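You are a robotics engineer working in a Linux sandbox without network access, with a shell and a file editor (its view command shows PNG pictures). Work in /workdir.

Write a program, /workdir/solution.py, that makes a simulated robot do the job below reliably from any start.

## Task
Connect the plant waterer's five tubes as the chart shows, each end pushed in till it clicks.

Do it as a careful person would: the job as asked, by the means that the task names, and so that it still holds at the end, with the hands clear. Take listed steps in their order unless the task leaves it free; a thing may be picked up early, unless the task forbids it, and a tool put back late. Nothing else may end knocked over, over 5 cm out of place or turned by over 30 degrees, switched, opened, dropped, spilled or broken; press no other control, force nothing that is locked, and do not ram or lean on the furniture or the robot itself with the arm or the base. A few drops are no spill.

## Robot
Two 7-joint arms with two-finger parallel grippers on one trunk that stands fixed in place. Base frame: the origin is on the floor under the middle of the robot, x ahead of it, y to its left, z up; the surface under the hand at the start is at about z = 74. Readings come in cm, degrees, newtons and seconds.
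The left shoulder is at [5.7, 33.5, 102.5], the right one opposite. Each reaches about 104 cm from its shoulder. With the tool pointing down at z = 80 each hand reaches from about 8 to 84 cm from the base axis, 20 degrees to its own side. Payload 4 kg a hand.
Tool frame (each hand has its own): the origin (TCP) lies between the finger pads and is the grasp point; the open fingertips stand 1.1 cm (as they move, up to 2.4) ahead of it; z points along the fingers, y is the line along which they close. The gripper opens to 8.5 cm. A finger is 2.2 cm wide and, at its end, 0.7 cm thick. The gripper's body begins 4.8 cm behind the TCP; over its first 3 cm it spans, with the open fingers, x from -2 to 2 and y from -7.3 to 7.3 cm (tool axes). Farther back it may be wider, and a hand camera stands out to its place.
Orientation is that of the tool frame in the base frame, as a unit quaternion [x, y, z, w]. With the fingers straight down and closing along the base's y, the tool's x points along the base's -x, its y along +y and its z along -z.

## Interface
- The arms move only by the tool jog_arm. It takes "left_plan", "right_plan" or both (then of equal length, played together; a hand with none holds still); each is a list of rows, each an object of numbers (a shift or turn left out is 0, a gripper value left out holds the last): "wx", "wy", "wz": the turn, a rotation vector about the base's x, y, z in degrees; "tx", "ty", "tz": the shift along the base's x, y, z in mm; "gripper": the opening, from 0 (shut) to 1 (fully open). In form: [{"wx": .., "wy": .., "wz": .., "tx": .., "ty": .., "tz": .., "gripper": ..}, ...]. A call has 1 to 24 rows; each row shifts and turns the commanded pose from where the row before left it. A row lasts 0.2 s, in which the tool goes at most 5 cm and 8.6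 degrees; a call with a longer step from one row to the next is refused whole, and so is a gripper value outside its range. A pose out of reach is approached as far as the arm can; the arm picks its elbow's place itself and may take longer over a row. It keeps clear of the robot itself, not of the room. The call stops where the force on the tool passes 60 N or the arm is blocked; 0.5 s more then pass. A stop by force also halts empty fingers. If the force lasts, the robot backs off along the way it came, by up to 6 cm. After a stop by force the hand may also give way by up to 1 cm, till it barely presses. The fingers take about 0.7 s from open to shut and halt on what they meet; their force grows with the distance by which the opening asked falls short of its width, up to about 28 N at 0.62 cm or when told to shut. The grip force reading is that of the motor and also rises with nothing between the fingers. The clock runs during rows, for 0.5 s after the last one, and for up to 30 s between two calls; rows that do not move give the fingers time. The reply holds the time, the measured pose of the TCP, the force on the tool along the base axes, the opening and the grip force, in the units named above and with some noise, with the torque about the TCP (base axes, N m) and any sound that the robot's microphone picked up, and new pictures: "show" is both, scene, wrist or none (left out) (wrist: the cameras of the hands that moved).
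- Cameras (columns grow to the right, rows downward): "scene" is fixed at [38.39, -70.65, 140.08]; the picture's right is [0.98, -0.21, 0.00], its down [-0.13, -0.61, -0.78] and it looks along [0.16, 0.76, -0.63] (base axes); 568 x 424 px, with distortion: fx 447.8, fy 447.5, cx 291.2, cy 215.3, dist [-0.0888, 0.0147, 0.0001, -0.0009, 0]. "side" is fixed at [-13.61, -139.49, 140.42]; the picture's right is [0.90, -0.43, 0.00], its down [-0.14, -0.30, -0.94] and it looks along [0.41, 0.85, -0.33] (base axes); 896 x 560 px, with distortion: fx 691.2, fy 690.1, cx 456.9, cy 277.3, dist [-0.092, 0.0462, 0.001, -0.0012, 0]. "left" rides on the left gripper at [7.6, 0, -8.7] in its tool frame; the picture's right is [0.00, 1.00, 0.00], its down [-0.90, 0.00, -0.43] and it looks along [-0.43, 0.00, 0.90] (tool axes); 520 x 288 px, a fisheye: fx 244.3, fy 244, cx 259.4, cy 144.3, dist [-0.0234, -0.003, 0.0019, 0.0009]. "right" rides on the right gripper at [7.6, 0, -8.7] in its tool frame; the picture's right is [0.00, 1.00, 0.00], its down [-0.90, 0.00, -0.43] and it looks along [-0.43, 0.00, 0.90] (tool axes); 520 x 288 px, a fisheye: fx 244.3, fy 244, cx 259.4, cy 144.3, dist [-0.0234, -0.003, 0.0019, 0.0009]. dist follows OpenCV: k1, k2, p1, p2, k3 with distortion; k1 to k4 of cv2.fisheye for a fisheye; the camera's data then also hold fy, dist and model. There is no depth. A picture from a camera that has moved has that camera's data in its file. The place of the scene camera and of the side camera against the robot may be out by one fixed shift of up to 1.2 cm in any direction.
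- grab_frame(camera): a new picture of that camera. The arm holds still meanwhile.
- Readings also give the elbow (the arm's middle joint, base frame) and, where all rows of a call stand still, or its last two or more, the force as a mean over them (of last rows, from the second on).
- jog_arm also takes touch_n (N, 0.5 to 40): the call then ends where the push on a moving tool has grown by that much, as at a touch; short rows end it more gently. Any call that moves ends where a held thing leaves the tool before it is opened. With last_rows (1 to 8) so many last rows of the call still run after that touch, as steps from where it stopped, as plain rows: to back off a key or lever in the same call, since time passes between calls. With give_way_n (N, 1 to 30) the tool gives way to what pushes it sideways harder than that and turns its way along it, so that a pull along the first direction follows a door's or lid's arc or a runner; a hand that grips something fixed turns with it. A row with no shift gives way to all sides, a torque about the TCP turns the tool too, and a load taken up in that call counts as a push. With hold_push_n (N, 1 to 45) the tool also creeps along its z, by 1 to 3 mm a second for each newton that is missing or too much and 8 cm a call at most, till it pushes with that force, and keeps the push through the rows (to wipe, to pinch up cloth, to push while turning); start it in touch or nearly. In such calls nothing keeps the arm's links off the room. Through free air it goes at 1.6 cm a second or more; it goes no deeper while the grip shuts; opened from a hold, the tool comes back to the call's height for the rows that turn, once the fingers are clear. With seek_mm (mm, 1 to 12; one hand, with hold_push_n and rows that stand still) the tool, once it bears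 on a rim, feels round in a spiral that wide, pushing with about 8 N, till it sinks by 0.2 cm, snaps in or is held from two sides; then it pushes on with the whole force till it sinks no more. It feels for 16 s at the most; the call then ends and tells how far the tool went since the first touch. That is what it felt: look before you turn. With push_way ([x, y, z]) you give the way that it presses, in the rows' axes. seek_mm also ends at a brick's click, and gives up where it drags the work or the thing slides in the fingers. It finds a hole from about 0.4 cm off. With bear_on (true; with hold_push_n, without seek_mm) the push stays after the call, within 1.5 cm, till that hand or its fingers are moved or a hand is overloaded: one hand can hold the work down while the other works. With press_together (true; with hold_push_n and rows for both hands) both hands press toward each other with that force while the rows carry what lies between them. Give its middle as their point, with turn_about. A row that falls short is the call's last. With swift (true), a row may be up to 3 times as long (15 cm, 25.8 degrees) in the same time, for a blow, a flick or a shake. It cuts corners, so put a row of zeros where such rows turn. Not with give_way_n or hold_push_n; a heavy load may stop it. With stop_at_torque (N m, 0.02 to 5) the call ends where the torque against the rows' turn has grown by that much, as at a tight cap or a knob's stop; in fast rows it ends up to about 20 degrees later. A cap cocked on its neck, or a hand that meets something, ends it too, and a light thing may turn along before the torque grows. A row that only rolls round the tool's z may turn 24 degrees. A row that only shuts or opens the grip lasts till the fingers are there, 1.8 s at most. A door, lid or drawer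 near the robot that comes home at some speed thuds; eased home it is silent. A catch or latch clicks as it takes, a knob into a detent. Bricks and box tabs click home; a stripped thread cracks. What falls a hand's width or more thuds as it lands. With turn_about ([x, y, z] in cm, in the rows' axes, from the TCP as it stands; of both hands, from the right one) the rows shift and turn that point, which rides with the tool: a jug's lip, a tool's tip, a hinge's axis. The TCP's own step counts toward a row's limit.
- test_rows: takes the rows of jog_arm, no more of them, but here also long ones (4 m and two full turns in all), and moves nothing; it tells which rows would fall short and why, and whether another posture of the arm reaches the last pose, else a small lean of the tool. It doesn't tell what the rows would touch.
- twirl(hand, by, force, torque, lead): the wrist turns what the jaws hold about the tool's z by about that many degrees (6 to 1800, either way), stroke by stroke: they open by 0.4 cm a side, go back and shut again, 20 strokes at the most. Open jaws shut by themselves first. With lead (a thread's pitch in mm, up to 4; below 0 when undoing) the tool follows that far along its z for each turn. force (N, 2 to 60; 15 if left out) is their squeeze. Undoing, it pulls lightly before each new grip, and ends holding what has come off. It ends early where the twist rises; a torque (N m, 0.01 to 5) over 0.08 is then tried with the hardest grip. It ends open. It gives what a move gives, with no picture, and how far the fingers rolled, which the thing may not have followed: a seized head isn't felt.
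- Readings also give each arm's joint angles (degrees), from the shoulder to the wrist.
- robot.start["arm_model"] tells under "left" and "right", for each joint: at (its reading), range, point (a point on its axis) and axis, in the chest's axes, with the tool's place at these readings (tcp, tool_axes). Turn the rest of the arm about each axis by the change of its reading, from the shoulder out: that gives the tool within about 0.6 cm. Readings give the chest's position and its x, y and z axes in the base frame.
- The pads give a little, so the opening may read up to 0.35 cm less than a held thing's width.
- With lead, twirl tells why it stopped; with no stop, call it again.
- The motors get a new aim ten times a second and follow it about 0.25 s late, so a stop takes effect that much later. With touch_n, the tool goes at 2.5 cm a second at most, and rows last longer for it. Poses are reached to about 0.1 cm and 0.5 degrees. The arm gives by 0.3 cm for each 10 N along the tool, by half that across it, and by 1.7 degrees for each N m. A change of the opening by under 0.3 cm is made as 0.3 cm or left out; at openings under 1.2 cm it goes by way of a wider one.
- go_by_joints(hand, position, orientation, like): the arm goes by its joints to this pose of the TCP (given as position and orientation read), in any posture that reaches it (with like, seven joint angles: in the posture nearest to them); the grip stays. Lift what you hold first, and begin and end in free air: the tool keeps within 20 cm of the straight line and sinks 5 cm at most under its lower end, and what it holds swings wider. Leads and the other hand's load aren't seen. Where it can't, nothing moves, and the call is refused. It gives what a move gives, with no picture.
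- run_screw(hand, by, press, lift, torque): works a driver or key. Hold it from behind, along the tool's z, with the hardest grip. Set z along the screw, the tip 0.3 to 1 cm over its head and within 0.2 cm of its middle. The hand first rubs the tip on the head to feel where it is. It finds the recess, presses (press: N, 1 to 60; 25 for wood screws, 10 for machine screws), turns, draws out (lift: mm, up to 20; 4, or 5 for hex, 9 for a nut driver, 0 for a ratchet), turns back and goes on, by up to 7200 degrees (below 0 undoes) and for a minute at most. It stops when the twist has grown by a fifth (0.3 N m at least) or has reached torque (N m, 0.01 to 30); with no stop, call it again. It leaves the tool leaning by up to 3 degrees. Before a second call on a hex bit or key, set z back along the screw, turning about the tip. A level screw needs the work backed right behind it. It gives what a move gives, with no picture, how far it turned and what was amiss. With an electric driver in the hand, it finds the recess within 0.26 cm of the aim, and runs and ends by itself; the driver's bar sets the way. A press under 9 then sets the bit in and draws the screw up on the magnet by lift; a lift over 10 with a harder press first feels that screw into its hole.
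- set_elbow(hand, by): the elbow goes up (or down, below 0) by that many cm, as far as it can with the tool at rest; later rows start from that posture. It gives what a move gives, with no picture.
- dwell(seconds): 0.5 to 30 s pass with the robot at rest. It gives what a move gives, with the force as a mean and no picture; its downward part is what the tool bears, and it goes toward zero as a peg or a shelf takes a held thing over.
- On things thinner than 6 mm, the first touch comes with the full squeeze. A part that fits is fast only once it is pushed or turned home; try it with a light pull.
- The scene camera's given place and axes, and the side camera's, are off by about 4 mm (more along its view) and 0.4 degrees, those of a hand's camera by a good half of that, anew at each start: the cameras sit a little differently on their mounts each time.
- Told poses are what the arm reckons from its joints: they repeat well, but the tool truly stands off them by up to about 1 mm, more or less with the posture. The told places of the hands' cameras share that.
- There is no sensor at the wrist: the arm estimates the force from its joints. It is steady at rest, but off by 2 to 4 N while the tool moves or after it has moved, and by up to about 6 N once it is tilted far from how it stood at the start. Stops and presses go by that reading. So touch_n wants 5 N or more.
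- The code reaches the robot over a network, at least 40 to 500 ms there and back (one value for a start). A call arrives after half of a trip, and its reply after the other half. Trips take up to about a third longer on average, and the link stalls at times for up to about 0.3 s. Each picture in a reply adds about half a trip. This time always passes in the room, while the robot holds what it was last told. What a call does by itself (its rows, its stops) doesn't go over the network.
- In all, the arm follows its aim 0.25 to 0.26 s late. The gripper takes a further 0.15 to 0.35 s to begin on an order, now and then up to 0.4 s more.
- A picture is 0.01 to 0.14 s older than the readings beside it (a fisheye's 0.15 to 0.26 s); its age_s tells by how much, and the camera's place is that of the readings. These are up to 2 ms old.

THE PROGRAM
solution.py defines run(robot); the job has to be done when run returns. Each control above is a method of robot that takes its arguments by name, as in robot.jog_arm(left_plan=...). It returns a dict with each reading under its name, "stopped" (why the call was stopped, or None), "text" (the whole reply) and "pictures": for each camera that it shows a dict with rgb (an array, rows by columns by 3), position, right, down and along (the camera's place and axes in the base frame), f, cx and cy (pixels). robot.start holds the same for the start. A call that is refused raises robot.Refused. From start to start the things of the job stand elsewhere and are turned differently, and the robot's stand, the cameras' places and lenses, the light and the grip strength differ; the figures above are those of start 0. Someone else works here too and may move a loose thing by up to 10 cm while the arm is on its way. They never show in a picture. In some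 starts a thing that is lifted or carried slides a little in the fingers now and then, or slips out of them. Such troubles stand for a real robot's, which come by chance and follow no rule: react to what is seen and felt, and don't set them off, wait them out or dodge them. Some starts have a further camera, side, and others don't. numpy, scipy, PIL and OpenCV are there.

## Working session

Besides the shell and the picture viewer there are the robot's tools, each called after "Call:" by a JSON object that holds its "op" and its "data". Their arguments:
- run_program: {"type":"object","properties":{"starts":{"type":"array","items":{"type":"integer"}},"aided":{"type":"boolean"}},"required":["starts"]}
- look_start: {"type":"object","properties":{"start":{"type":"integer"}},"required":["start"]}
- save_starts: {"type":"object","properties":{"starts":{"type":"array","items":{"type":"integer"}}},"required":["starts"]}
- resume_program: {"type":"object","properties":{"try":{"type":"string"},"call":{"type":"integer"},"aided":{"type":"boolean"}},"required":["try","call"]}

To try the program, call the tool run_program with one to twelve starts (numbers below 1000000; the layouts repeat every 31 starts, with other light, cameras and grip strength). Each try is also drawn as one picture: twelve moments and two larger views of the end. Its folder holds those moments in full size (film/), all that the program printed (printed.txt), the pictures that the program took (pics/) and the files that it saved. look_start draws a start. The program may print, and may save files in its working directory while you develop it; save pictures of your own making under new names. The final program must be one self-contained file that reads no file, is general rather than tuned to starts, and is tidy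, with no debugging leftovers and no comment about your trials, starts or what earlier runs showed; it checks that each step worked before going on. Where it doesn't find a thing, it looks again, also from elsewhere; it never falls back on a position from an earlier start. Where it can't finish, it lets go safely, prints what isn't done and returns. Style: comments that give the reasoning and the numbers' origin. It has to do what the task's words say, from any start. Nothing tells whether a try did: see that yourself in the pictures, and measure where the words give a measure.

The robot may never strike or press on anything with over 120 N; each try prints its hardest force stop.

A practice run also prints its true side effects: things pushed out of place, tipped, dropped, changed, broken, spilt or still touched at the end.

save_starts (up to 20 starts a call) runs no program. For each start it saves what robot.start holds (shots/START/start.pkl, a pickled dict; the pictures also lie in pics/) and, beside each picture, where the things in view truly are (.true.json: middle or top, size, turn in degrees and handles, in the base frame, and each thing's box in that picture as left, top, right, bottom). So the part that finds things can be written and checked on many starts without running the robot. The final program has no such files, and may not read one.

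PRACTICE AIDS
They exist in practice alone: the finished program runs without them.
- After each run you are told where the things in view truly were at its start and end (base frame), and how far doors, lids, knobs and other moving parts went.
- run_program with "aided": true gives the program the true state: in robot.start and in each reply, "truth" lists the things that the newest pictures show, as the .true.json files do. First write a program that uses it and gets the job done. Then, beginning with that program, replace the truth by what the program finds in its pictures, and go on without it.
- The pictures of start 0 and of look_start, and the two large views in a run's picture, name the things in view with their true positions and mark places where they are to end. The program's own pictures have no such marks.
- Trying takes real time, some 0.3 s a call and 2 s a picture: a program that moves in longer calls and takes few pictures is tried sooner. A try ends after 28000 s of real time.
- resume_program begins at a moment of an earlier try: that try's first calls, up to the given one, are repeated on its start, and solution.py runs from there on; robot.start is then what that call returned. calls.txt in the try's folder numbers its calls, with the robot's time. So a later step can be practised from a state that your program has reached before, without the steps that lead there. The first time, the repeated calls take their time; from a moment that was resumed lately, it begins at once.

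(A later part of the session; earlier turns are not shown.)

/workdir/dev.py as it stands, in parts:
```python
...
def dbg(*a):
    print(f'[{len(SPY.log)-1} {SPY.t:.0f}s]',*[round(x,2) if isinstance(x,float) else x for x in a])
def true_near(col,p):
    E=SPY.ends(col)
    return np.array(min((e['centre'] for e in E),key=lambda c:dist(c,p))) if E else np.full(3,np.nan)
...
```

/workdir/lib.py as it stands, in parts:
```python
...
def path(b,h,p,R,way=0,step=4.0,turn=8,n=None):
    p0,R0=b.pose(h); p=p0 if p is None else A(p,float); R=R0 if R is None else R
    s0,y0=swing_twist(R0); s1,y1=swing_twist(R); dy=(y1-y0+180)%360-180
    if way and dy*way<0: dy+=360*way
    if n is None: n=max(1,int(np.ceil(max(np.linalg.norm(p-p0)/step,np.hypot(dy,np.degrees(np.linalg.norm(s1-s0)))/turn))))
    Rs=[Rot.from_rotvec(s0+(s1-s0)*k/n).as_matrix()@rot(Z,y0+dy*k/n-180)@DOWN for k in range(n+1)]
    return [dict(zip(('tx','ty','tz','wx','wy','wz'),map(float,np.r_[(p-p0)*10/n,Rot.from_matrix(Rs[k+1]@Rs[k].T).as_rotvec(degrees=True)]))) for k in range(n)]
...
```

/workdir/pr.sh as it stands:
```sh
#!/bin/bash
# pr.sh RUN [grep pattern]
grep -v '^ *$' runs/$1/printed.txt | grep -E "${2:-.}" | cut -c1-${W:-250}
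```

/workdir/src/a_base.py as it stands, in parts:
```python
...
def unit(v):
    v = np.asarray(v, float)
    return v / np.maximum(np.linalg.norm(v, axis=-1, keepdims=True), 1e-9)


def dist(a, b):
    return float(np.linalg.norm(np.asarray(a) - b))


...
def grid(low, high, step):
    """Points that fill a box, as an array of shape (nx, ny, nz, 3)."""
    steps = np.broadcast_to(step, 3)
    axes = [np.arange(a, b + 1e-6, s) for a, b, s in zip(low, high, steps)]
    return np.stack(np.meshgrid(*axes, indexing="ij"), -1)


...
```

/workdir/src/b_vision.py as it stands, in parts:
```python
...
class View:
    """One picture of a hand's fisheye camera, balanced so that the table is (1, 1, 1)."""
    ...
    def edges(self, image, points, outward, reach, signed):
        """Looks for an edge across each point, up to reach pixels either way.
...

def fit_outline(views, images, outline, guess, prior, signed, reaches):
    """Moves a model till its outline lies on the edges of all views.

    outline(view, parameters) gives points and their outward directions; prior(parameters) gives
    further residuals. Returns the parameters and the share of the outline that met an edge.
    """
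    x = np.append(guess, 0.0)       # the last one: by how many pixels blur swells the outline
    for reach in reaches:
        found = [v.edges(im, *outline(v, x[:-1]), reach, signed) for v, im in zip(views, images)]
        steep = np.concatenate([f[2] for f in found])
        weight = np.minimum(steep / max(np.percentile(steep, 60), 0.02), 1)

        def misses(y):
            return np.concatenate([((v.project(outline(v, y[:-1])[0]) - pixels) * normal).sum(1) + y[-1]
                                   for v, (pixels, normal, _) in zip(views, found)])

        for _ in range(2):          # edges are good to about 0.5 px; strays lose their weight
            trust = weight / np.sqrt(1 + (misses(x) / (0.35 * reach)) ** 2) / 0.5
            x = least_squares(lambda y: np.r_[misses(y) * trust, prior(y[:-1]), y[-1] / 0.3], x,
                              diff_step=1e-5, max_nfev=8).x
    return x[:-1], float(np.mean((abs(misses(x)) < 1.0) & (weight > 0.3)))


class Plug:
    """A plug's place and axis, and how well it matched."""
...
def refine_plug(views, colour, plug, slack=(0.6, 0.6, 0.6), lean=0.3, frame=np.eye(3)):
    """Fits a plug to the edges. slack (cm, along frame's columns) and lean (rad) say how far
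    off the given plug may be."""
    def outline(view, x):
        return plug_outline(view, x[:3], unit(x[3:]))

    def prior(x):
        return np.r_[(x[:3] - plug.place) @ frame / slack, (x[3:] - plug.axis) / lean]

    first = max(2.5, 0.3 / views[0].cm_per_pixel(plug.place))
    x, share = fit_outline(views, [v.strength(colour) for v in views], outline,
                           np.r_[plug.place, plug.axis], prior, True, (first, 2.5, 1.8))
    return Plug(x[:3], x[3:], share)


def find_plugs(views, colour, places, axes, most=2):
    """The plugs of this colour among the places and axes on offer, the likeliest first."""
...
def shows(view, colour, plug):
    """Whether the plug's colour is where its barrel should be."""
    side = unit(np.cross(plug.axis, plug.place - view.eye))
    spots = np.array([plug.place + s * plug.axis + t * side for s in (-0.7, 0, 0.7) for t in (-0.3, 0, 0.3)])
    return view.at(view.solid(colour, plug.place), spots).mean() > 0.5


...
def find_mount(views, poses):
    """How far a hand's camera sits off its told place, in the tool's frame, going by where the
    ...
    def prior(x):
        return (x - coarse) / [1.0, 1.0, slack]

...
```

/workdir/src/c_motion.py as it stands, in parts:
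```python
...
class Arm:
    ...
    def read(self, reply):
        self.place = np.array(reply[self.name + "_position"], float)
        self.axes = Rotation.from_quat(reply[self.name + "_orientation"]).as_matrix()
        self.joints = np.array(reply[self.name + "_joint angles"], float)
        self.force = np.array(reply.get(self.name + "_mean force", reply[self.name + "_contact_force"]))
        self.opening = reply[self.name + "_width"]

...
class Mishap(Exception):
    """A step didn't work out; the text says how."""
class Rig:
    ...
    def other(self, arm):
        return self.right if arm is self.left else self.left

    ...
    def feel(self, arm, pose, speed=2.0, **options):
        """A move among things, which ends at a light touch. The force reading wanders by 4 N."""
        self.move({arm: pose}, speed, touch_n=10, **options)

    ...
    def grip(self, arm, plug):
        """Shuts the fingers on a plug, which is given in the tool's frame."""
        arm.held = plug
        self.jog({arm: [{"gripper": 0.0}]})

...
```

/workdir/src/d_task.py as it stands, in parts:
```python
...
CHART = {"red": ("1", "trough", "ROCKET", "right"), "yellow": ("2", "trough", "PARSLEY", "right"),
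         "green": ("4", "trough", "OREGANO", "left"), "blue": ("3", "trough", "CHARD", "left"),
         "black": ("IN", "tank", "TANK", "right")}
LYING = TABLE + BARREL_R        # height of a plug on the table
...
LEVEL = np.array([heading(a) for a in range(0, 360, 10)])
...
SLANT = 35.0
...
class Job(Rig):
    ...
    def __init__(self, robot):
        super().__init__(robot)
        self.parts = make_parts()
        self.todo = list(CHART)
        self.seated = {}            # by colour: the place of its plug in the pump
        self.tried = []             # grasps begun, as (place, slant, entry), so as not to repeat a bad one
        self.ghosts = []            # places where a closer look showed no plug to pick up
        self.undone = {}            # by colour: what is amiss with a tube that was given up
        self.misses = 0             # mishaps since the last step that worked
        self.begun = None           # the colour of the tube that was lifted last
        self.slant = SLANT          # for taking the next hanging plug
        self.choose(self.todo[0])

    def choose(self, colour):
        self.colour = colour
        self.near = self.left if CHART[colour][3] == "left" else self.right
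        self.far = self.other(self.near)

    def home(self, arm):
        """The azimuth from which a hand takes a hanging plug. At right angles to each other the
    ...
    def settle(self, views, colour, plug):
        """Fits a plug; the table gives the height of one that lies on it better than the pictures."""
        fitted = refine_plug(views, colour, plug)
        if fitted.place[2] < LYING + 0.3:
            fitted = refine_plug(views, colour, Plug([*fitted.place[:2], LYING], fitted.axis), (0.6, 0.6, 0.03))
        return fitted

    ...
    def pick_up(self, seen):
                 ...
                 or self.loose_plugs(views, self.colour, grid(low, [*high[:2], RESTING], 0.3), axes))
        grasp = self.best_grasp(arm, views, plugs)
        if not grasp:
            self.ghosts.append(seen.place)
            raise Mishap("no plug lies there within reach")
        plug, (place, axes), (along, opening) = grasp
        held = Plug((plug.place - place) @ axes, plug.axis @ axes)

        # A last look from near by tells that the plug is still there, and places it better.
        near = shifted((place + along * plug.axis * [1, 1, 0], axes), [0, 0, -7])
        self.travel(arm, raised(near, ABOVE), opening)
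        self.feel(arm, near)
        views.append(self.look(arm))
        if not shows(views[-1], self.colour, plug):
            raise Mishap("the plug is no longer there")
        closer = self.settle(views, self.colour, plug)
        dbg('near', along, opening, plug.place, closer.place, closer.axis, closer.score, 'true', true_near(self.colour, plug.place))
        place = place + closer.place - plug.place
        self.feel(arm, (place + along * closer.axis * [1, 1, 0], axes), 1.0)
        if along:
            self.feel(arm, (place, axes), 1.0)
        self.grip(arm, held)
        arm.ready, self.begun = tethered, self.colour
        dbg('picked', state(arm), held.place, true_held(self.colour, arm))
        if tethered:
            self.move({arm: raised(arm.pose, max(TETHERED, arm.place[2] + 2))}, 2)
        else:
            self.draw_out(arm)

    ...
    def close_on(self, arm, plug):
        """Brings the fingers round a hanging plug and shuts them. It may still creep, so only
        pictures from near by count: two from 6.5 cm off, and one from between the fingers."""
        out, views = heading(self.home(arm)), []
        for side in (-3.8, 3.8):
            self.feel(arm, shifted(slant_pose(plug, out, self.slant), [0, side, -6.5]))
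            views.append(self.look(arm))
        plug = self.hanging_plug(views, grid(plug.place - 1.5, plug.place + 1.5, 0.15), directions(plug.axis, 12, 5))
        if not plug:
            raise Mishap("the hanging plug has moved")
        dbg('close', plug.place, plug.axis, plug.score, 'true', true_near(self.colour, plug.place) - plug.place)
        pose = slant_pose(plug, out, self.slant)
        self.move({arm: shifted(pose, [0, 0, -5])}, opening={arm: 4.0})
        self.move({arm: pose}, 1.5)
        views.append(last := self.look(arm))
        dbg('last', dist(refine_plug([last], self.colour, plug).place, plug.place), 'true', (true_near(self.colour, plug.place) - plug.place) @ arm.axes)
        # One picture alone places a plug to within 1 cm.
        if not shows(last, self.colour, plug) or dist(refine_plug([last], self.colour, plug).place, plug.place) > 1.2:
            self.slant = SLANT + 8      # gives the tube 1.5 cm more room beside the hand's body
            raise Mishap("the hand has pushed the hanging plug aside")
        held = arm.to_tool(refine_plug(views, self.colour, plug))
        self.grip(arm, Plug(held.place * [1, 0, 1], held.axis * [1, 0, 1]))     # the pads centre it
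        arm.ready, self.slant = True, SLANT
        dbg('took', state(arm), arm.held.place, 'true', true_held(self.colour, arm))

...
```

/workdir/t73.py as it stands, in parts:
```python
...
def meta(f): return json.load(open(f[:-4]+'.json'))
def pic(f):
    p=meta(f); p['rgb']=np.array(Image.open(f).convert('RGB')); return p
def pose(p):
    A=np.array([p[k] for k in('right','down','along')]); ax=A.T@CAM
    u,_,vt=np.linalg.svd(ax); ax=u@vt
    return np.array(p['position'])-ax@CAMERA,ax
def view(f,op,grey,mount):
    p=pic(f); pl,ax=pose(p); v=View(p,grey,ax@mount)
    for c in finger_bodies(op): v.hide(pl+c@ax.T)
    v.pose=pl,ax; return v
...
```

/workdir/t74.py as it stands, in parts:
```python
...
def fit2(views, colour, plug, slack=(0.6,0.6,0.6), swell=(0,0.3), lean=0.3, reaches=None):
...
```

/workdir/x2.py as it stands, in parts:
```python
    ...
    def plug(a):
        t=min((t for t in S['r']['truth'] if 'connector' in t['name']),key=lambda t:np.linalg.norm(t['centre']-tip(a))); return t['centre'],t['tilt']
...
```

```bash
cd /workdir && cat > t76.py <<'EOF'
exec(open('t73.py').read().split("if __name__")[0])
out=[]
for d in sorted(glob.glob('runs/026*')+glob.glob('runs/029*')+glob.glob('runs/039*')):
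    for h in ('left','right'):
        fs=sorted(glob.glob(f'{d}/pics/*_{h}.png'))[1:]
        p0,p1=pic(fs[0]),pic(fs[1]); grey=View(p0).grey
        mount=find_mount([View(p0),View(p1,grey)],[pose(p0),pose(p1)])
        P=[pose(meta(f)) for f in fs]
        for i in range(len(fs)-2):
            a,b,c=P[i:i+3]
            s=(b[0]-a[0])@a[1]
            if dist(s,[0,-10,0])<0.4 and abs(a[0][2]-101)<0.4 and c[0][2]<86 and c[1][2,2]<-0.95:
                vs=[view(f,2.8,grey,mount) for f in fs[i:i+3]]
                pl,ax=c; best=None
                mid=pl+ax@[0,0,9]
                places=grid([mid[0]-4,mid[1]-4,LYING],[mid[0]+4,mid[1]+4,LYING],0.15)
                for col in CHART:
                    for g in find_plugs(vs[:2],col,places,LEVEL,3):
                        k=g.score-0.15*abs((g.place-mid)@ax[:,1])-0.05*abs((g.place-mid)@ax[:,0])
                        if best is None or k>best[0]: best=k,col,g
                if best is None: continue
                _,col,g=best
                f2=refine_plug(vs[:2],col,g)
                s2=refine_plug(vs[:2],col,Plug([*f2.place[:2],LYING],f2.axis),(0.6,0.6,0.03))
                f3=refine_plug(vs,col,s2 if f2.place[2]<LYING+0.3 else f2)
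                s3=refine_plug(vs,col,Plug([*f3.place[:2],LYING],f3.axis),(0.6,0.6,0.03))
                out.append(dict(run=d[5:],files=fs[i:i+3],grey=grey,mount=mount,col=col,F=[(q.place,q.axis,q.score) for q in (f2,s2,f3,s3)]))
pickle.dump(out,open('tmp/picks.pkl','wb'))
print(len(out))
for k in (0,2): print(np.percentile([o['F'][k][0][2]-LYING for o in out],(0,1,5,25,50,75,95,99,100)))
for o in sorted(out,key=lambda o:-o['F'][2][0][2])[:22]: print(o['run'],os.path.basename(o['files'][2])[:5],o['col'],*[f'{q[0]} {q[1][2]:.2f} {q[2]:.2f} |' for q in o['F']])
EOF
time python3 t76.py
```

```text
178
[-0.35 -0.28 -0.21 -0.13 -0.07 -0.    0.09  0.12  0.17]
[-0.46 -0.36 -0.18 -0.04  0.06  0.14  0.27  0.39  0.41]
039_start199 202_l blue [31.75 34.58 74.83] 0.01 1.00 | [31.77 34.58 74.71] -0.02 1.00 | [31.6  34.63 75.11] -0.04 0.91 | [31.7  34.68 74.75] -0.08 0.79 |
039_start177 028_r red [ 40.51 -20.55  74.79] -0.03 1.00 | [ 40.52 -20.56  74.71] -0.05 1.00 | [ 40.45 -20.49  75.1 ] -0.04 1.00 | [ 40.55 -20.49  74.74] -0.07 1.00 |
026_start143 028_r red [ 32.02 -14.08  74.67] -0.04 1.00 | [ 32.02 -14.08  74.7 ] -0.04 1.00 | [ 31.88 -14.03  75.09] -0.09 0.96 | [ 31.98 -13.99  74.75] -0.12 1.00 |
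039_start184 282_l blue [41.88 28.93 74.71] -0.01 1.00 | [41.88 28.93 74.7 ] -0.01 1.00 | [41.76 29.03 75.08] -0.06 0.96 | [41.86 29.02 74.75] -0.09 0.90 |
029_start155 199_l green [46.7  16.73 74.79] -0.04 1.00 | [46.71 16.73 74.71] -0.06 1.00 | [46.71 16.71 75.01] -0.01 1.00 | [46.8  16.72 74.73] -0.01 0.94 |
026_start143 203_l blue [42.08 33.22 74.72] -0.04 1.00 | [42.08 33.22 74.7 ] -0.04 1.00 | [42.05 33.26 74.99] -0.03 1.00 | [42.13 33.28 74.73] -0.04 1.00 |
029_start171 278_l blue [38.31 29.73 74.66] -0.03 1.00 | [38.31 29.73 74.7 ] -0.02 1.00 | [38.3  29.79 74.99] -0.04 0.96 | [38.39 29.77 74.73] -0.02 1.00 |
026_start132 203_l green [43.06 11.13 74.76] -0.03 1.00 | [43.06 11.13 74.7 ] -0.04 1.00 | [43.04 11.18 74.98] -0.04 0.98 | [43.12 11.17 74.73] -0.03 1.00 |
029_start167 199_l green [49.63 21.54 74.82] -0.03 1.00 | [49.64 21.55 74.71] -0.06 1.00 | [49.55 21.47 74.98] -0.07 1.00 | [49.63 21.47 74.73] -0.08 1.00 |
026_start127 201_l green [40.8  10.05 74.76] -0.02 1.00 | [40.81 10.04 74.7 ] -0.03 1.00 | [40.76 10.14 74.97] -0.05 0.97 | [40.83 10.11 74.74] -0.07 0.99 |
039_start182 028_r red [ 47.7  -14.55  74.7 ] -0.05 1.00 | [ 47.7  -14.55  74.7 ] -0.05 1.00 | [ 47.63 -14.5   74.96] -0.05 1.00 | [ 47.7  -14.48  74.73] -0.05 1.00 |
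029_start168 281_l green [33.77 21.96 74.64] -0.02 1.00 | [33.76 21.95 74.7 ] -0.01 1.00 | [33.73 21.98 74.95] -0.05 0.96 | [33.81 21.99 74.72] -0.03 0.99 |
039_start206 029_r red [ 41.25 -21.06  74.68] -0.07 1.00 | [ 41.24 -21.06  74.7 ] -0.07 1.00 | [ 41.22 -21.02  74.94] -0.05 1.00 | [ 41.29 -21.    74.73] -0.04 1.00 |
039_start177 279_l blue [43.82 27.27 74.67] 0.01 1.00 | [43.81 27.27 74.7 ] 0.01 1.00 | [43.73 27.34 74.94] -0.02 0.97 | [43.81 27.34 74.74] -0.02 1.00 |
039_start206 119_r yellow [ 48.56 -30.2   74.64] -0.05 1.00 | [ 48.55 -30.19  74.7 ] -0.06 1.00 | [ 48.53 -30.15  74.94] -0.06 0.96 | [ 48.6  -30.16  74.72] -0.05 1.00 |
029_start168 203_l blue [31.77 34.68 74.63] -0.00 1.00 | [31.76 34.68 74.7 ] 0.01 1.00 | [31.72 34.71 74.94] -0.01 1.00 | [31.79 34.75 74.73] 0.01 1.00 |
026_start127 363_l blue [49.44 30.34 74.8 ] -0.04 0.98 | [49.45 30.33 74.7 ] -0.06 0.98 | [49.47 30.4  74.94] -0.03 0.97 | [49.5  30.4  74.71] -0.07 0.92 |
039_start177 117_r yellow [ 32.97 -28.21  74.35] -0.02 1.00 | [ 32.93 -28.22  74.68] 0.04 1.00 | [ 32.83 -28.13  74.93] -0.04 0.80 | [ 32.92 -28.12  74.73] -0.03 0.94 |
026_start134 288_l blue [32.98 17.18 74.82] -0.05 1.00 | [32.99 17.16 74.71] -0.07 1.00 | [32.94 17.23 74.93] -0.06 0.99 | [33.   17.22 74.73] -0.07 0.99 |
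029_start175 278_l blue [46.51 27.58 74.87] -0.01 1.00 | [46.53 27.56 74.71] -0.05 1.00 | [46.42 27.63 74.92] -0.07 0.94 | [46.47 27.64 74.72] -0.08 0.96 |
039_start179 027_r red [41.06 -9.99 74.56] -0.03 1.00 | [41.05 -9.97 74.69] -0.01 1.00 | [41.03 -9.9  74.92] -0.04 0.96 | [41.09 -9.94 74.73] -0.05 1.00 |
026_start143 119_r yellow [ 33.6  -23.03  74.63] -0.02 1.00 | [ 33.59 -23.03  74.7 ] -0.01 1.00 | [ 33.54 -22.97  74.92] -0.04 0.96 | [ 33.6  -22.98  74.73] -0.05 0.97 |
real	1m38.441s
user	1m36.649s
sys	0m1.276s
```

```bash
cd /workdir && cat > t77.py <<'EOF'
src=open('t74.py').read().split("R=[]")[0]; exec(src)
R=[]
for t in T:
    vs=[view(f,o,t['grey'],t['mount']) for f,o in zip(t['files'][2:],(4,))]
    v=vs[0]; pl,ax=v.pose; col=t['col']; f=Plug(t['place'],t['axis'])
    ray=unit(f.place-v.eye); fr=np.array([ray,ax[:,1],np.cross(ray,ax[:,1])])
    r=[t['run'],os.path.basename(t['files'][2])[:5],col,t['score']]
    for sw in (0.3,1.0,3.0):
        a,s=fit2(vs,col,f,swell=(0,sw)); r+= [fr@(a.place-f.place),a.score]
    R.append(r)
pickle.dump(R,open('tmp/nudge2.pkl','wb'))
pos=lambda r:r[0][-3:] in('199','168') and r[1] in('381_r','382_r','413_l')
for k in (4,6,8):
    A=np.array([np.r_[r[k],r[k+1]] for r in R if not pos(r)]); print(k); print(np.percentile(A,(0,1,5,50,95,99,100),axis=0).T)
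    for r in R:
        if pos(r): print('   ',r[0],r[1],r[k],r[k+1])
print(np.percentile([r[3] for r in R],(0,1,5,50)))
EOF
time python3 t77.py
```

```text
4
[[-0.04  0.11  0.17  0.38  0.7   0.98  1.07]
 [-0.13 -0.05 -0.03  0.02  0.08  0.09  0.11]
 [-0.15 -0.11 -0.08 -0.02  0.04  0.07  0.31]
 [ 0.69  0.74  0.81  0.97  1.    1.    1.  ]]
    029_start168 413_l [ 1.39  0.17 -0.17] 0.90625
    029_start168 382_r [0.38 0.2  0.04] 0.34375
    039_start199 413_l [-0.9   0.02  0.21] 0.375
    039_start199 381_r [ 0.18  0.09 -0.01] 0.34375
6
[[-0.36 -0.27 -0.18  0.06  0.27  0.32  0.41]
 [-0.12 -0.05 -0.03  0.02  0.08  0.09  0.11]
 [-0.09 -0.08 -0.05 -0.    0.05  0.08  0.32]
 [ 0.72  0.75  0.81  0.97  1.    1.    1.  ]]
    029_start168 413_l [ 0.82  0.17 -0.13] 0.9375
    029_start168 382_r [0.19 0.19 0.04] 0.34375
    039_start199 413_l [-0.35 -0.01  0.24] 0.21875
    039_start199 381_r [ 0.15  0.1  -0.02] 0.34375
8
[[-0.51 -0.42 -0.3  -0.03  0.23  0.31  0.35]
 [-0.12 -0.05 -0.03  0.02  0.08  0.09  0.11]
 [-0.08 -0.07 -0.05  0.    0.06  0.08  0.33]
 [ 0.72  0.75  0.81  0.97  1.    1.    1.  ]]
    029_start168 413_l [ 0.69  0.17 -0.12] 0.90625
    029_start168 382_r [0.09 0.19 0.04] 0.34375
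    039_start199 413_l [0.01 0.11 0.26] 0.15625
    039_start199 381_r [ 0.11  0.1  -0.02] 0.34375
[0.8  0.88 0.92 1.  ]
real	0m53.893s
user	0m53.616s
sys	0m0.404s
```

```bash
cd /workdir && cp -r src old/src_039 && python3 - <<'EOF'
def sub(f,a,b):
    s=open(f).read(); assert s.count(a)==1,(f,a,s.count(a)); open(f,'w').write(s.replace(a,b))
v='src/b_vision.py'; t='src/d_task.py'
sub(v,'def fit_outline(views, images, outline, guess, prior, signed, reaches):','def fit_outline(views, images, outline, guess, prior, signed, reaches, blur=0.3):')
sub(v,'''    further residuals. Returns the parameters and the share of the outline that met an edge.
''','''    further residuals. blur is by how many pixels the outline may well look swollen or shrunk.
    Returns the parameters and the share of the outline that met an edge.
''')
sub(v,"# the last one: by how many pixels blur swells the outline","# the last one is the swelling")
sub(v,"prior(y[:-1]), y[-1] / 0.3], x,","prior(y[:-1]), y[-1] / blur], x,")
print(open(v).read().count('frame='))
EOF
grep -n "refine_plug\|frame\b" src/*.py
```

```text
1
src/a_base.py:15:CAMERA = np.array([7.6, 0.0, -8.7])     # a hand's camera in its tool's frame
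src/b_vision.py:219:def refine_plug(views, colour, plug, slack=(0.6, 0.6, 0.6), lean=0.3, frame=np.eye(3)):
src/b_vision.py:220:    """Fits a plug to the edges. slack (cm, along frame's columns) and lean (rad) say how far
src/b_vision.py:226:        return np.r_[(x[:3] - plug.place) @ frame / slack, (x[3:] - plug.axis) / lean]
src/b_vision.py:345:    """Points on the edges of the fully open pads, in the tool's frame, and the way in which the
src/b_vision.py:364:    """How far a hand's camera sits off its told place, in the tool's frame, going by where the
src/c_motion.py:23:    """Corners of boxes that hold the fingers and their links, in the tool's frame."""
src/c_motion.py:71:        self.held = None            # the plug between its fingers, in the tool's frame
src/c_motion.py:229:        """Shuts the fingers on a plug, which is given in the tool's frame."""
src/c_motion.py:239:        return View(self.robot.grab_frame(camera=arm.name)["pictures"][arm.name], arm.grey, arm.axes @ arm.mount)
src/d_task.py:34:# Points on the outside of a hand at PICK_OPENING, in the tool's frame: the corners of fingers,
src/d_task.py:187:        fitted = refine_plug(views, colour, plug)
src/d_task.py:189:            fitted = refine_plug(views, colour, Plug([*fitted.place[:2], LYING], fitted.axis), (0.6, 0.6, 0.03))
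src/d_task.py:340:            plug = refine_plug(views, self.colour, plug)
src/d_task.py:395:        dbg('last', dist(refine_plug([last], self.colour, plug).place, plug.place), 'true', (true_near(self.colour, plug.place) - plug.place) @ arm.axes)
src/d_task.py:397:        if not shows(last, self.colour, plug) or dist(refine_plug([last], self.colour, plug).place, plug.place) > 1.2:
src/d_task.py:400:        held = arm.to_tool(refine_plug(views, self.colour, plug))
```

```bash
cd /workdir && python3 - <<'EOF'
def sub(f,a,b):
    s=open(f).read(); assert s.count(a)==1,(f,a,s.count(a)); open(f,'w').write(s.replace(a,b))
v='src/b_vision.py'; t='src/d_task.py'
sub(v,'''def refine_plug(views, colour, plug, slack=(0.6, 0.6, 0.6), lean=0.3, frame=np.eye(3)):
    """Fits a plug to the edges. slack (cm, along frame's columns) and lean (rad) say how far
    off the given plug may be."""
''','''def refine_plug(views, colour, plug, keep_height=False, blur=0.3):
    """Fits a plug to the edges. The given one may be off by some 0.6 cm and 0.3 rad."""
    slack = [0.6, 0.6, 0.03 if keep_height else 0.6]

''')
sub(v,"return np.r_[(x[:3] - plug.place) @ frame / slack, (x[3:] - plug.axis) / lean]","return np.r_[(x[:3] - plug.place) / slack, (x[3:] - plug.axis) / 0.3]")
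sub(v,"prior, True, (first, 2.5, 1.8))","prior, True, (first, 2.5, 1.8), blur)")
sub(t,"fitted.axis), (0.6, 0.6, 0.03))","fitted.axis), keep_height=True)")
sub(t,'''        # A last look from near by tells that the plug is still there, and places it better.
''','''        # A last look from near by tells that the plug is still there, and places it better. Only the
        # height is kept: the camera's slight tilt cancels in the pair, but not with this picture.
''')
sub(t,"closer = self.settle(views, self.colour, plug)","closer = refine_plug(views, self.colour, plug, keep_height=True)")
sub(t,'''            self.feel(arm, (place, axes), 1.0)
        self.grip(arm, held)
''','''            self.feel(arm, (place, axes), 1.0)
        if (place - arm.place) @ axes[:, 2] > 0.28:     # the tips would barely pass the barrel's middle
            raise Mishap("the fingers don't get down round the plug")
        self.grip(arm, held)
''')
sub(t,'''        dbg('last', dist(refine_plug([last], self.colour, plug).place, plug.place), 'true', (true_near(self.colour, plug.place) - plug.place) @ arm.axes)
        # One picture alone places a plug to within 1 cm.
        if not shows(last, self.colour, plug) or dist(refine_plug([last], self.colour, plug).place, plug.place) > 1.2:
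''','''        # One picture alone places a plug to within 0.4 cm, by its size, and 0.7 or more of its outline fits.
        alone = refine_plug([last], self.colour, plug, blur=1.0)
        dbg('last', dist(alone.place, plug.place), alone.score, 'true', (true_near(self.colour, plug.place) - plug.place) @ arm.axes)
        if not shows(last, self.colour, plug) or alone.score < 0.55 or dist(alone.place, plug.place) > 0.55:
''')
sub(t,"arm.ready, self.slant = True, SLANT\n","arm.ready = True\n")
sub(t,'''        self.slant = SLANT          # for taking the next hanging plug
''','')
sub(t,'''        self.far = self.other(self.near)
''','''        self.far = self.other(self.near)
        self.slant = SLANT          # for taking this tube's plugs as they hang
''')
EOF
git diff --no-index old/src_039 src | grep '^[+-]' ; python3 final.py
```

```text
unused in port_outline {'_view'}
unused def run
1448 linesbash: git: command not found
```

```bash
cd /workdir && diff -r old/src_039 src; cat mk.sh; sed -n 1,200p dev.py | grep -n "INJECT\|inject\|FAULT\|def \|^[A-Z_]* *=" | head -40
```

```text
diff -r old/src_039/b_vision.py src/b_vision.py
127c127
< def fit_outline(views, images, outline, guess, prior, signed, reaches):
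---
> def fit_outline(views, images, outline, guess, prior, signed, reaches, blur=0.3):
131c131,132
<     further residuals. Returns the parameters and the share of the outline that met an edge.
---
>     further residuals. blur is by how many pixels the outline may well look swollen or shrunk.
>     Returns the parameters and the share of the outline that met an edge.
133c134
<     x = np.append(guess, 0.0)       # the last one: by how many pixels blur swells the outline
---
>     x = np.append(guess, 0.0)       # the last one is the swelling
145c146
<             x = least_squares(lambda y: np.r_[misses(y) * trust, prior(y[:-1]), y[-1] / 0.3], x,
---
>             x = least_squares(lambda y: np.r_[misses(y) * trust, prior(y[:-1]), y[-1] / blur], x,
218,220c219,222
< def refine_plug(views, colour, plug, slack=(0.6, 0.6, 0.6), lean=0.3, frame=np.eye(3)):
<     """Fits a plug to the edges. slack (cm, along frame's columns) and lean (rad) say how far
<     off the given plug may be."""
---
> def refine_plug(views, colour, plug, keep_height=False, blur=0.3):
>     """Fits a plug to the edges. The given one may be off by some 0.6 cm and 0.3 rad."""
>     slack = [0.6, 0.6, 0.03 if keep_height else 0.6]
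> 
225c227
<         return np.r_[(x[:3] - plug.place) @ frame / slack, (x[3:] - plug.axis) / lean]
---
>         return np.r_[(x[:3] - plug.place) / slack, (x[3:] - plug.axis) / 0.3]
229c231
<                            np.r_[plug.place, plug.axis], prior, True, (first, 2.5, 1.8))
---
>                            np.r_[plug.place, plug.axis], prior, True, (first, 2.5, 1.8), blur)
diff -r old/src_039/d_task.py src/d_task.py
109d108
<         self.slant = SLANT          # for taking the next hanging plug
115a115
>         self.slant = SLANT          # for taking this tube's plugs as they hang
189c189
<             fitted = refine_plug(views, colour, Plug([*fitted.place[:2], LYING], fitted.axis), (0.6, 0.6, 0.03))
---
>             fitted = refine_plug(views, colour, Plug([*fitted.place[:2], LYING], fitted.axis), keep_height=True)
286c286,287
<         # A last look from near by tells that the plug is still there, and places it better.
---
>         # A last look from near by tells that the plug is still there, and places it better. Only the
>         # height is kept: the camera's slight tilt cancels in the pair, but not with this picture.
293c294
<         closer = self.settle(views, self.colour, plug)
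---
>         closer = refine_plug(views, self.colour, plug, keep_height=True)
298a300,301
>         if (place - arm.place) @ axes[:, 2] > 0.28:     # the tips would barely pass the barrel's middle
>             raise Mishap("the fingers don't get down round the plug")
395,397c398,401
<         dbg('last', dist(refine_plug([last], self.colour, plug).place, plug.place), 'true', (true_near(self.colour, plug.place) - plug.place) @ arm.axes)
<         # One picture alone places a plug to within 1 cm.
<         if not shows(last, self.colour, plug) or dist(refine_plug([last], self.colour, plug).place, plug.place) > 1.2:
---
>         # One picture alone places a plug to within 0.4 cm, by its size, and 0.7 or more of its outline fits.
>         alone = refine_plug([last], self.colour, plug, blur=1.0)
>         dbg('last', dist(alone.place, plug.place), alone.score, 'true', (true_near(self.colour, plug.place) - plug.place) @ arm.axes)
>         if not shows(last, self.colour, plug) or alone.score < 0.55 or dist(alone.place, plug.place) > 0.55:
402c406
<         arm.ready, self.slant = True, SLANT
---
>         arm.ready = True
#!/bin/bash
cat src/*.py dev.py "$@" > solution.py; python3 -m py_compile solution.py
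5:    def __init__(s, robot):
7:    def __getattr__(s,n):
9:        def g(**k):
16:    def watch(s,r):
26:    def ends(s,col): return [t for t in s.truth if t['name']==col+' tube connector']
27:    def save(s): pickle.dump(s.log,open('log.pkl','wb'))
29:SPY=None
30:def dbg(*a):
32:def true_near(col,p):
35:def true_held(col,arm): return (true_near(col,arm.place)-arm.place)@arm.axes
36:def state(*arms): return ' | '.join(f'{a.name[0]} {a.place} F{a.force} w{a.opening} q{a.joints.round().astype(int)}' for a in arms)
38:def run(robot):
```

```bash
cd /workdir && ./mk.sh
```

```text
(no output)
```

Call:
{"op": "run_program", "data": {"starts": [184,199,168,134], "aided": true}}

```text
start 184: the program ran to its end; ended at 859 s after 384 calls; force stops 0; side effects: none; picture: runs/042_start184/film.png
truly, at the start (base frame, cm): blue tube middle [32.5, 29.5, 74.3]; blue tube connector middle [41.3, 33.5, 74.7], turned -79.0 degrees; blue tube connector middle [42.2, 29.2, 74.7], turned -79.0 degrees; black tube middle [40.5, 20.1, 74.4]; black tube connector middle [48.5, 25.5, 74.7], turned -69.0 degrees; black tube connector middle [50.0, 21.4, 74.7], turned -69.0 degrees; green tube middle [41.7, 12.8, 74.4]; green tube connector middle [51.1, 14.9, 74.7], turned -91.0 degrees; green tube connector middle [51.0, 10.4, 74.7], turned -91.0 degrees; red tube middle [32.2, -15.8, 74.3]; red tube connector middle [41.2, -12.1, 74.7], turned -81.0 degrees; red tube connector middle [41.8, -16.5, 74.7], turned -81.0 degrees; yellow tube middle [42.1, -31.2, 74.4]; yellow tube connector middle [50.1, -25.6, 74.7], turned -68.0 degrees; yellow tube connector middle [51.7, -29.7, 74.7], turned -68.0 degrees; dip tube middle [55.2, 40.5, 79.9],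 turned 90.0 degrees
truly, at the end (base frame, cm): blue tube middle [57.1, -12.6, 90.2]; blue tube connector middle [62.9, -19.8, 82.9], turned 140.0 degrees; blue tube connector middle [52.6, -6.1, 80.7], turned 124.0 degrees; black tube middle [58.6, 12.6, 90.7]; black tube connector middle [51.6, 5.3, 80.7], turned 82.0 degrees; black tube connector middle [65.2, 22.3, 86.3], turned 35.0 degrees; green tube middle [57.5, -10.2, 91.0]; green tube connector middle [52.9, -9.9, 80.7], turned -31.0 degrees; green tube connector middle [62.7, -11.6, 82.9], turned -6.0 degrees; red tube middle [56.4, -0.9, 90.8]; red tube connector middle [62.6, -3.4, 82.9], turned -175.0 degrees; red tube connector middle [51.9, 1.5, 80.7], turned -141.0 degrees; yellow tube middle [57.4, 0.1, 90.8]; yellow tube connector middle [52.2, -2.3, 80.7], turned 70.0 degrees; yellow tube connector middle [62.5, 4.7, 82.9], turned 36.0 degrees; dip tube middle [55.2, 40.5, 79.9], turned 90.0 degrees
                                                                                                                                                                                                                                                                                                                                                                                                                                                                                                                                                                                                                                                                                                                                                                                                                                                                                                                                                                                                                                                                                                                                                                                                                                                                                                                                                                                                                                                              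                                                                                                                                                                                                                                                                                                                                                                                                                                                                                                                                                                                                                                                                                                                                                                                                                                                                                                                                                                                                                                                                                                       
real 2127 sim 859.2 calls 384

start 199: the program ran to its end; ended at 822 s after 401 calls; force stops 0; side effects: none; picture: runs/042_start199/film.png
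truly, at the start (base frame, cm): blue tube middle [23.1, 31.1, 74.4]; blue tube connector middle [29.3, 38.4, 74.7], turned -54.0 degrees; blue tube connector middle [31.9, 34.9, 74.7], turned -54.0 degrees; black tube middle [32.3, 24.6, 74.4]; black tube connector middle [40.4, 29.0, 74.7], turned -65.0 degrees; black tube connector middle [42.3, 25.0, 74.7], turned -65.0 degrees; green tube middle [25.1, 18.2, 74.4]; green tube connector middle [34.0, 22.0, 74.7], turned -80.0 degrees; green tube connector middle [34.8, 17.7, 74.7], turned -80.0 degrees; red tube middle [28.4, -10.7, 74.4]; red tube connector middle [38.1, -10.6, 74.7], turned -103.0 degrees; red tube connector middle [37.1, -14.8, 74.7], turned -102.0 degrees; yellow tube middle [27.7, -22.9, 74.4]; yellow tube connector middle [37.0, -20.3, 74.7], turned -88.0 degrees; yellow tube connector middle [37.2, -24.7, 74.7], turned -88.0 degrees; dip tube middle [47.4, 45.5, 79.9], turned 90.0 degrees
truly, at the end (base frame, cm): blue tube middle [41.8, -6.2, 89.3]; blue tube connector middle [47.2, -15.0, 82.9], turned 136.0 degrees; blue tube connector middle [36.2, 0.1, 80.7], turned 119.0 degrees; black tube middle [43.0, 17.4, 90.8]; black tube connector middle [52.9, 22.8, 86.3], turned -82.0 degrees; black tube connector middle [35.7, 11.5, 80.7], turned -58.0 degrees; green tube middle [41.0, -5.1, 90.9]; green tube connector middle [36.4, -3.7, 80.7], turned -31.0 degrees; green tube connector middle [47.0, -6.9, 82.9], turned -2.0 degrees; red tube middle [40.5, 4.5, 90.7]; red tube connector middle [46.8, 1.4, 82.9], turned -174.0 degrees; red tube connector middle [35.9, 7.6, 80.7], turned -143.0 degrees; yellow tube middle [41.3, 5.5, 90.8]; yellow tube connector middle [36.1, 3.9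, 80.7], turned 70.0 degrees; yellow tube connector middle [46.6, 9.6, 82.9], turned 42.0 degrees; sealed water tank middle [52.4, 22.9, 79.6], turned -97.0 degrees
                                                                                                                                                                                                                                                                                                                                                                                                                                                                                                                                                                                                                                                                                                                                                                                                                                                                                                                                                                                                                                                                                                                                                                                                                                                                                                                                                                                                                                                                                                                                                                                                                                                                                                                                                                                                                                                                                                                                                                                                                                                                                                                                                                                                                                                                                                                           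                                                                                                                                                                                                                                          
real 2033 sim 822.0 calls 401

start 168: the program ran to its end; ended at 846 s after 399 calls; force stops 0; side effects: none; picture: runs/042_start168/film.png
truly, at the start (base frame, cm): blue tube middle [23.1, 31.1, 74.4]; blue tube connector middle [29.3, 38.4, 74.7], turned -54.0 degrees; blue tube connector middle [31.9, 34.9, 74.7], turned -54.0 degrees; black tube middle [32.3, 24.6, 74.4]; black tube connector middle [40.4, 29.0, 74.7], turned -65.0 degrees; black tube connector middle [42.3, 25.0, 74.7], turned -65.0 degrees; green tube middle [25.1, 18.2, 74.4]; green tube connector middle [34.0, 22.0, 74.7], turned -80.0 degrees; green tube connector middle [34.8, 17.7, 74.7], turned -80.0 degrees; red tube middle [28.4, -10.7, 74.4]; red tube connector middle [38.1, -10.6, 74.7], turned -103.0 degrees; red tube connector middle [37.1, -14.8, 74.7], turned -102.0 degrees; yellow tube middle [27.7, -22.9, 74.4]; yellow tube connector middle [37.0, -20.3, 74.7], turned -88.0 degrees; yellow tube connector middle [37.2, -24.7, 74.7], turned -88.0 degrees; herb trough middle [48.6, -2.7, 79.6], turned -89.0 degrees
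truly, at the end (base frame, cm): blue tube middle [41.8, -6.2, 89.3]; blue tube connector middle [47.2, -15.0, 83.0], turned 133.0 degrees; blue tube connector middle [36.2, 0.1, 80.7], turned 117.0 degrees; black tube middle [43.3, 17.2, 90.9]; black tube connector middle [52.9, 22.8, 86.3], turned -85.0 degrees; black tube connector middle [35.8, 11.5, 80.8], turned -54.0 degrees; green tube middle [41.1, -4.9, 91.0]; green tube connector middle [36.5, -3.7, 80.8], turned -31.0 degrees; green tube connector middle [47.1, -6.8, 82.9], turned -4.0 degrees; red tube middle [40.5, 4.5, 90.7]; red tube connector middle [46.8, 1.4, 82.9], turned -170.0 degrees; red tube connector middle [35.9, 7.7, 80.7], turned -139.0 degrees; yellow tube middle [41.2, 5.6, 90.8]; yellow tube connector middle [36.0, 3.9, 80.7], turned 66.0 degrees; yellow tube connector middle [46.6, 9.6, 82.9], turned 38.0 degrees; sealed water tank middle [52.4, 22.9, 79.6], turned -97.0 degrees
                                                                                                                                                                                                                                                                                                                                                                                                                                                                                                                                                                                                                                                                                                                                                                                                                                                                                                                                                                                                                                                                                                                                                                                                                                                                                                                                                                                                                                                                             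                                                                                                                                                                                                                                                                                                                                                                                                                                                                                                                                                                                                                                                                                                                                                                                                                                                                                                                                                                                                                                                                                        
real 2194 sim 845.8 calls 399

start 134: the program ran to its end; ended at 906 s after 407 calls; force stops 0; side effects: none; picture: runs/042_start134/film.png
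truly, at the start (base frame, cm): blue tube middle [23.8, 19.4, 74.3]; blue tube connector middle [33.2, 21.6, 74.7], turned -90.0 degrees; blue tube connector middle [33.2, 17.3, 74.7], turned -90.0 degrees; black tube middle [33.1, 19.5, 74.7]; black tube connector middle [42.7, 19.7, 74.7], turned -103.0 degrees; black tube connector middle [41.7, 15.4, 74.7], turned -103.0 degrees; green tube middle [30.7, 12.1, 74.4]; green tube connector middle [40.3, 11.4, 74.7], turned -108.0 degrees; green tube connector middle [39.0, 7.2, 74.7], turned -108.0 degrees; red tube middle [26.5, -23.3, 74.4]; red tube connector middle [36.1, -22.2, 74.7], turned -96.0 degrees; red tube connector middle [35.6, -26.6, 74.7], turned -97.0 degrees; yellow tube middle [28.2, -30.6, 74.4]; yellow tube connector middle [37.8, -32.3, 74.7], turned -114.0 degrees; yellow tube connector middle [35.9, -36.3, 74.7], turned -113.0 degrees; sealed water tank middle [52.9, 17.8, 79.6], turned -89.0 degrees
truly, at the end (base frame, cm): blue tube middle [46.4, -17.0, 90.1]; blue tube connector middle [40.9, -10.9, 80.7], turned -28.0 degrees; blue tube connector middle [53.5, -23.4, 82.9], turned -4.0 degrees; black tube middle [46.7, 7.7, 90.5]; black tube connector middle [39.3, 0.4, 80.7], turned 86.0 degrees; black tube connector middle [53.4, 17.7, 86.4], turned 34.0 degrees; green tube middle [46.7, -14.7, 90.9]; green tube connector middle [41.5, -14.6, 80.7], turned -24.0 degrees; green tube connector middle [52.9, -15.2, 82.9], turned 0.0 degrees; red tube middle [45.3, -5.1, 90.8]; red tube connector middle [52.2, -7.0, 83.0], turned -171.0 degrees; red tube connector middle [39.8, -3.3, 80.7], turned -138.0 degrees; yellow tube middle [46.2, -4.1, 90.6]; yellow tube connector middle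 [40.4, -7.1, 80.7], turned 72.0 degrees; yellow tube connector middle [51.7, 1.1, 82.9], turned 42.0 degrees; dip tube middle [45.2, 35.5, 79.9], turned 90.0 degrees
                                                                                                                                                                                                                                                                                                                                                                                                                                                                                                                                                                                                                                                                                                                                                                                                                                                                                                                                                                                                                                                                                                                                                                                                                                                                                                                                                                                                                                                                                                                                                                                                                                                                                                                                                                                                                                                                                                                                                                                                                                                                                                                                                                                                                                                                                                                         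                                                                                                                                                                                                                                            
real 2227 sim 905.8 calls 407
```

```bash
cd /workdir; for s in 184 199 168 134; do echo == $s; W=170 ./pr.sh 042_start$s 'MISHAP|picked|shift|Not done|All five'; W=100 ./pr.sh 042_start$s '\] last' | awk '{printf "%s/%s ", substr($4,1,4), substr($5,1,4)}'; echo; done
```

```text
== 184
[24 53s] picked r [ 41.74 -16.6   76.78] F[-1.76  0.52  0.34] w1.4 q[ -9  52 -52 113  56  47 113] [ 0. -0.  2.] [-0.14 -0.01  2.08]
[97 206s] picked r [ 49.92 -25.83  76.72] F[-0.75  0.    1.17] w1.4 q[-20  53 -47 103  50  50 149] [-0. -0.  2.] [-0.29  0.05  2.01]
[170 383s] picked l [51.02 14.86 76.7 ] F[ 2.5  -0.77  0.56] w1.4 q[ -5  55 -45  94  45  53 124] [-0. -0.  2.] [-0.17 -0.06  1.99]
[243 537s] picked l [41.88 28.99 76.83] F[ 0.75  0.09 -0.16] w1.4 q[-23  44 -42 121  52  37 112] [-0. -0.  2.] [-0.34 -0.06  2.13]
[317 705s] picked l [49.72 21.28 76.73] F[1.31 1.36 0.08] w1.4 q[-12  50 -42 104  47  45 104] [0. 0. 2.] [-0.36 -0.12  2.03]
All five tubes are connected; each end clicked.
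0.29/0.88 0.09/0.97 0.23/1.0 0.4/0.94 0.25/1.0 0.1/0.84 0.17/1.0 0.05/0.84 0.18/0.97 0.25/0.94 
== 199
[24 63s] picked r [ 36.91 -14.9   76.74] F[2.6  1.08 1.67] w1.41 q[ -1  45 -43 120  49  37  91] [ 0. -0.  2.] [-0.31 -0.06  2.03]
[97 199s] picked r [ 36.82 -20.34  76.66] F[ 0.69  0.88 -0.23] w1.41 q[ -9  44 -44 125  55  35 106] [-0.  0.  2.] [-0.22 -0.06  1.96]
[172 367s] picked l [31.68 34.7  76.71] F[0.11 0.15 0.53] w1.41 q[-34  38 -41 140  68  26  78] [ 0. -0.  2.] [-0.32  0.03  2.01]
[245 504s] picked l [33.73 21.82 76.73] F[-1.26 -1.41  1.82] w1.34 q[ -4  38 -36 134  62  25  85] [-0. -0.  2.] [-0.33  0.02  1.94]
[319 655s] picked l [38.56 26.77 76.68] F[ 0.36 -0.82  1.31] w1.41 q[-16  40 -38 128  57  30  85] [0. 0. 2.] [-0.23  0.    1.99]
[337 690s] MISHAP the hand has pushed the hanging plug aside l [ 51.21  13.16 121.2 ] F[-0.2 -1.  -0.7] w1.41 q[-24  26 -56  60  -4  88  59] | r [ 53.3    3.41 105.59] F[
All five tubes are connected; each end clicked.
0.19/0.97 0.13/1.0 0.07/1.0 0.05/0.91 0.07/0.94 0.07/0.81 0.06/1.0 0.07/1.0 0.64/0.97 0.14/0.94 0.14/0.91 
== 168
[23 50s] picked r [ 37.15 -14.87  76.75] F[-0.69 -0.38  0.39] w1.4 q[ -2  46 -44 119  48  38  93] [-0.  0.  2.] [-0.08 -0.03  2.05]
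[95 194s] picked r [ 37.05 -20.27  76.67] F[ 0.26 -0.44  0.13] w1.4 q[-15  50 -53 122  57  44 106] [ 0. -0.  2.] [-0.1  -0.03  1.97]
[170 369s] picked l [31.77 34.65 76.71] F[-0.29 -0.4  -1.28] w1.4 q[-33  38 -40 141  72  25  73] [-0.  0.  2.] [-0.25 -0.01  2.01]
[243 514s] picked l [33.79 21.9  76.78] F[ 0.05 -0.9   0.95] w1.4 q[ -6  39 -38 133  59  27  89] [-0. -0.  2.] [-0.2  -0.04  1.98]
[317 673s] picked l [40.16 28.77 76.6 ] F[ 0.62 -0.6  -0.01] w1.4 q[-22  42 -41 126  58  32  93] [0. 0. 2.] [-0.33 -0.01  1.91]
[352 746s] MISHAP the hand has pushed the hanging plug aside l [ 44.96   0.24 106.69] F[ 0.4 -0.7 -1.3] w4.05 q[ -18   35  -58   86  -10   61 -125] | r [ 39.56  -5.78 117
All five tubes are connected; each end clicked.
0.26/0.97 0.02/1.0 0.18/0.94 0.08/0.97 0.14/0.88 0.05/0.91 0.07/1.0 0.08/1.0 0.4/0.84 0.41/0.41 0.19/0.94 
== 134
[25 56s] picked r [ 35.44 -26.71  76.71] F[ 0.09 -0.78  0.29] w1.4 q[-16  39 -38 132  56  28 105] [ 0. -0.  2.] [-0.19  0.03  2.01]
[99 212s] picked r [ 37.69 -32.37  76.68] F[-0.97  0.2  -0.91] w1.4 q[-31  43 -44 128  55  34 101] [-0. -0.  2.] [-0.1  -0.02  1.98]
[173 387s] picked l [40.1 11.4 76.7] F[-0.23  1.68  0.52] w1.4 q[  2  49 -46 113  53  43 117] [-0.  0.  2.] [-0.24 -0.04  2.  ]
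[247 545s] MISHAP the left hand has no hold of the plug l [33.02 16.87 77.31] F[-1.26  0.31  8.22] w1.12 q[ -2  41 -44 129  56  32  94] | r [ 41.93 -27.05 114.04] F[ 0.58
[265 583s] picked l [33.07 21.63 76.75] F[-0.36  1.02  0.43] w1.36 q[ -9  41 -42 132  58  30  98] [-0. -0.  2.] [ 0.9  -0.01  1.98]
[340 756s] picked l [37.76 16.03 76.78] F[0.05 0.73 0.65] w1.4 q[ -5  46 -46 121  54  37  63] [ 0. -0.  2.] [-0.22 -0.03  2.07]
All five tubes are connected; each end clicked.
0.09/0.88 0.04/0.97 0.04/0.94 0.07/0.97 0.09/1.0 0.06/0.94 0.06/0.97 0.03/0.75 0.06/0.97 0.07/0.97 
```

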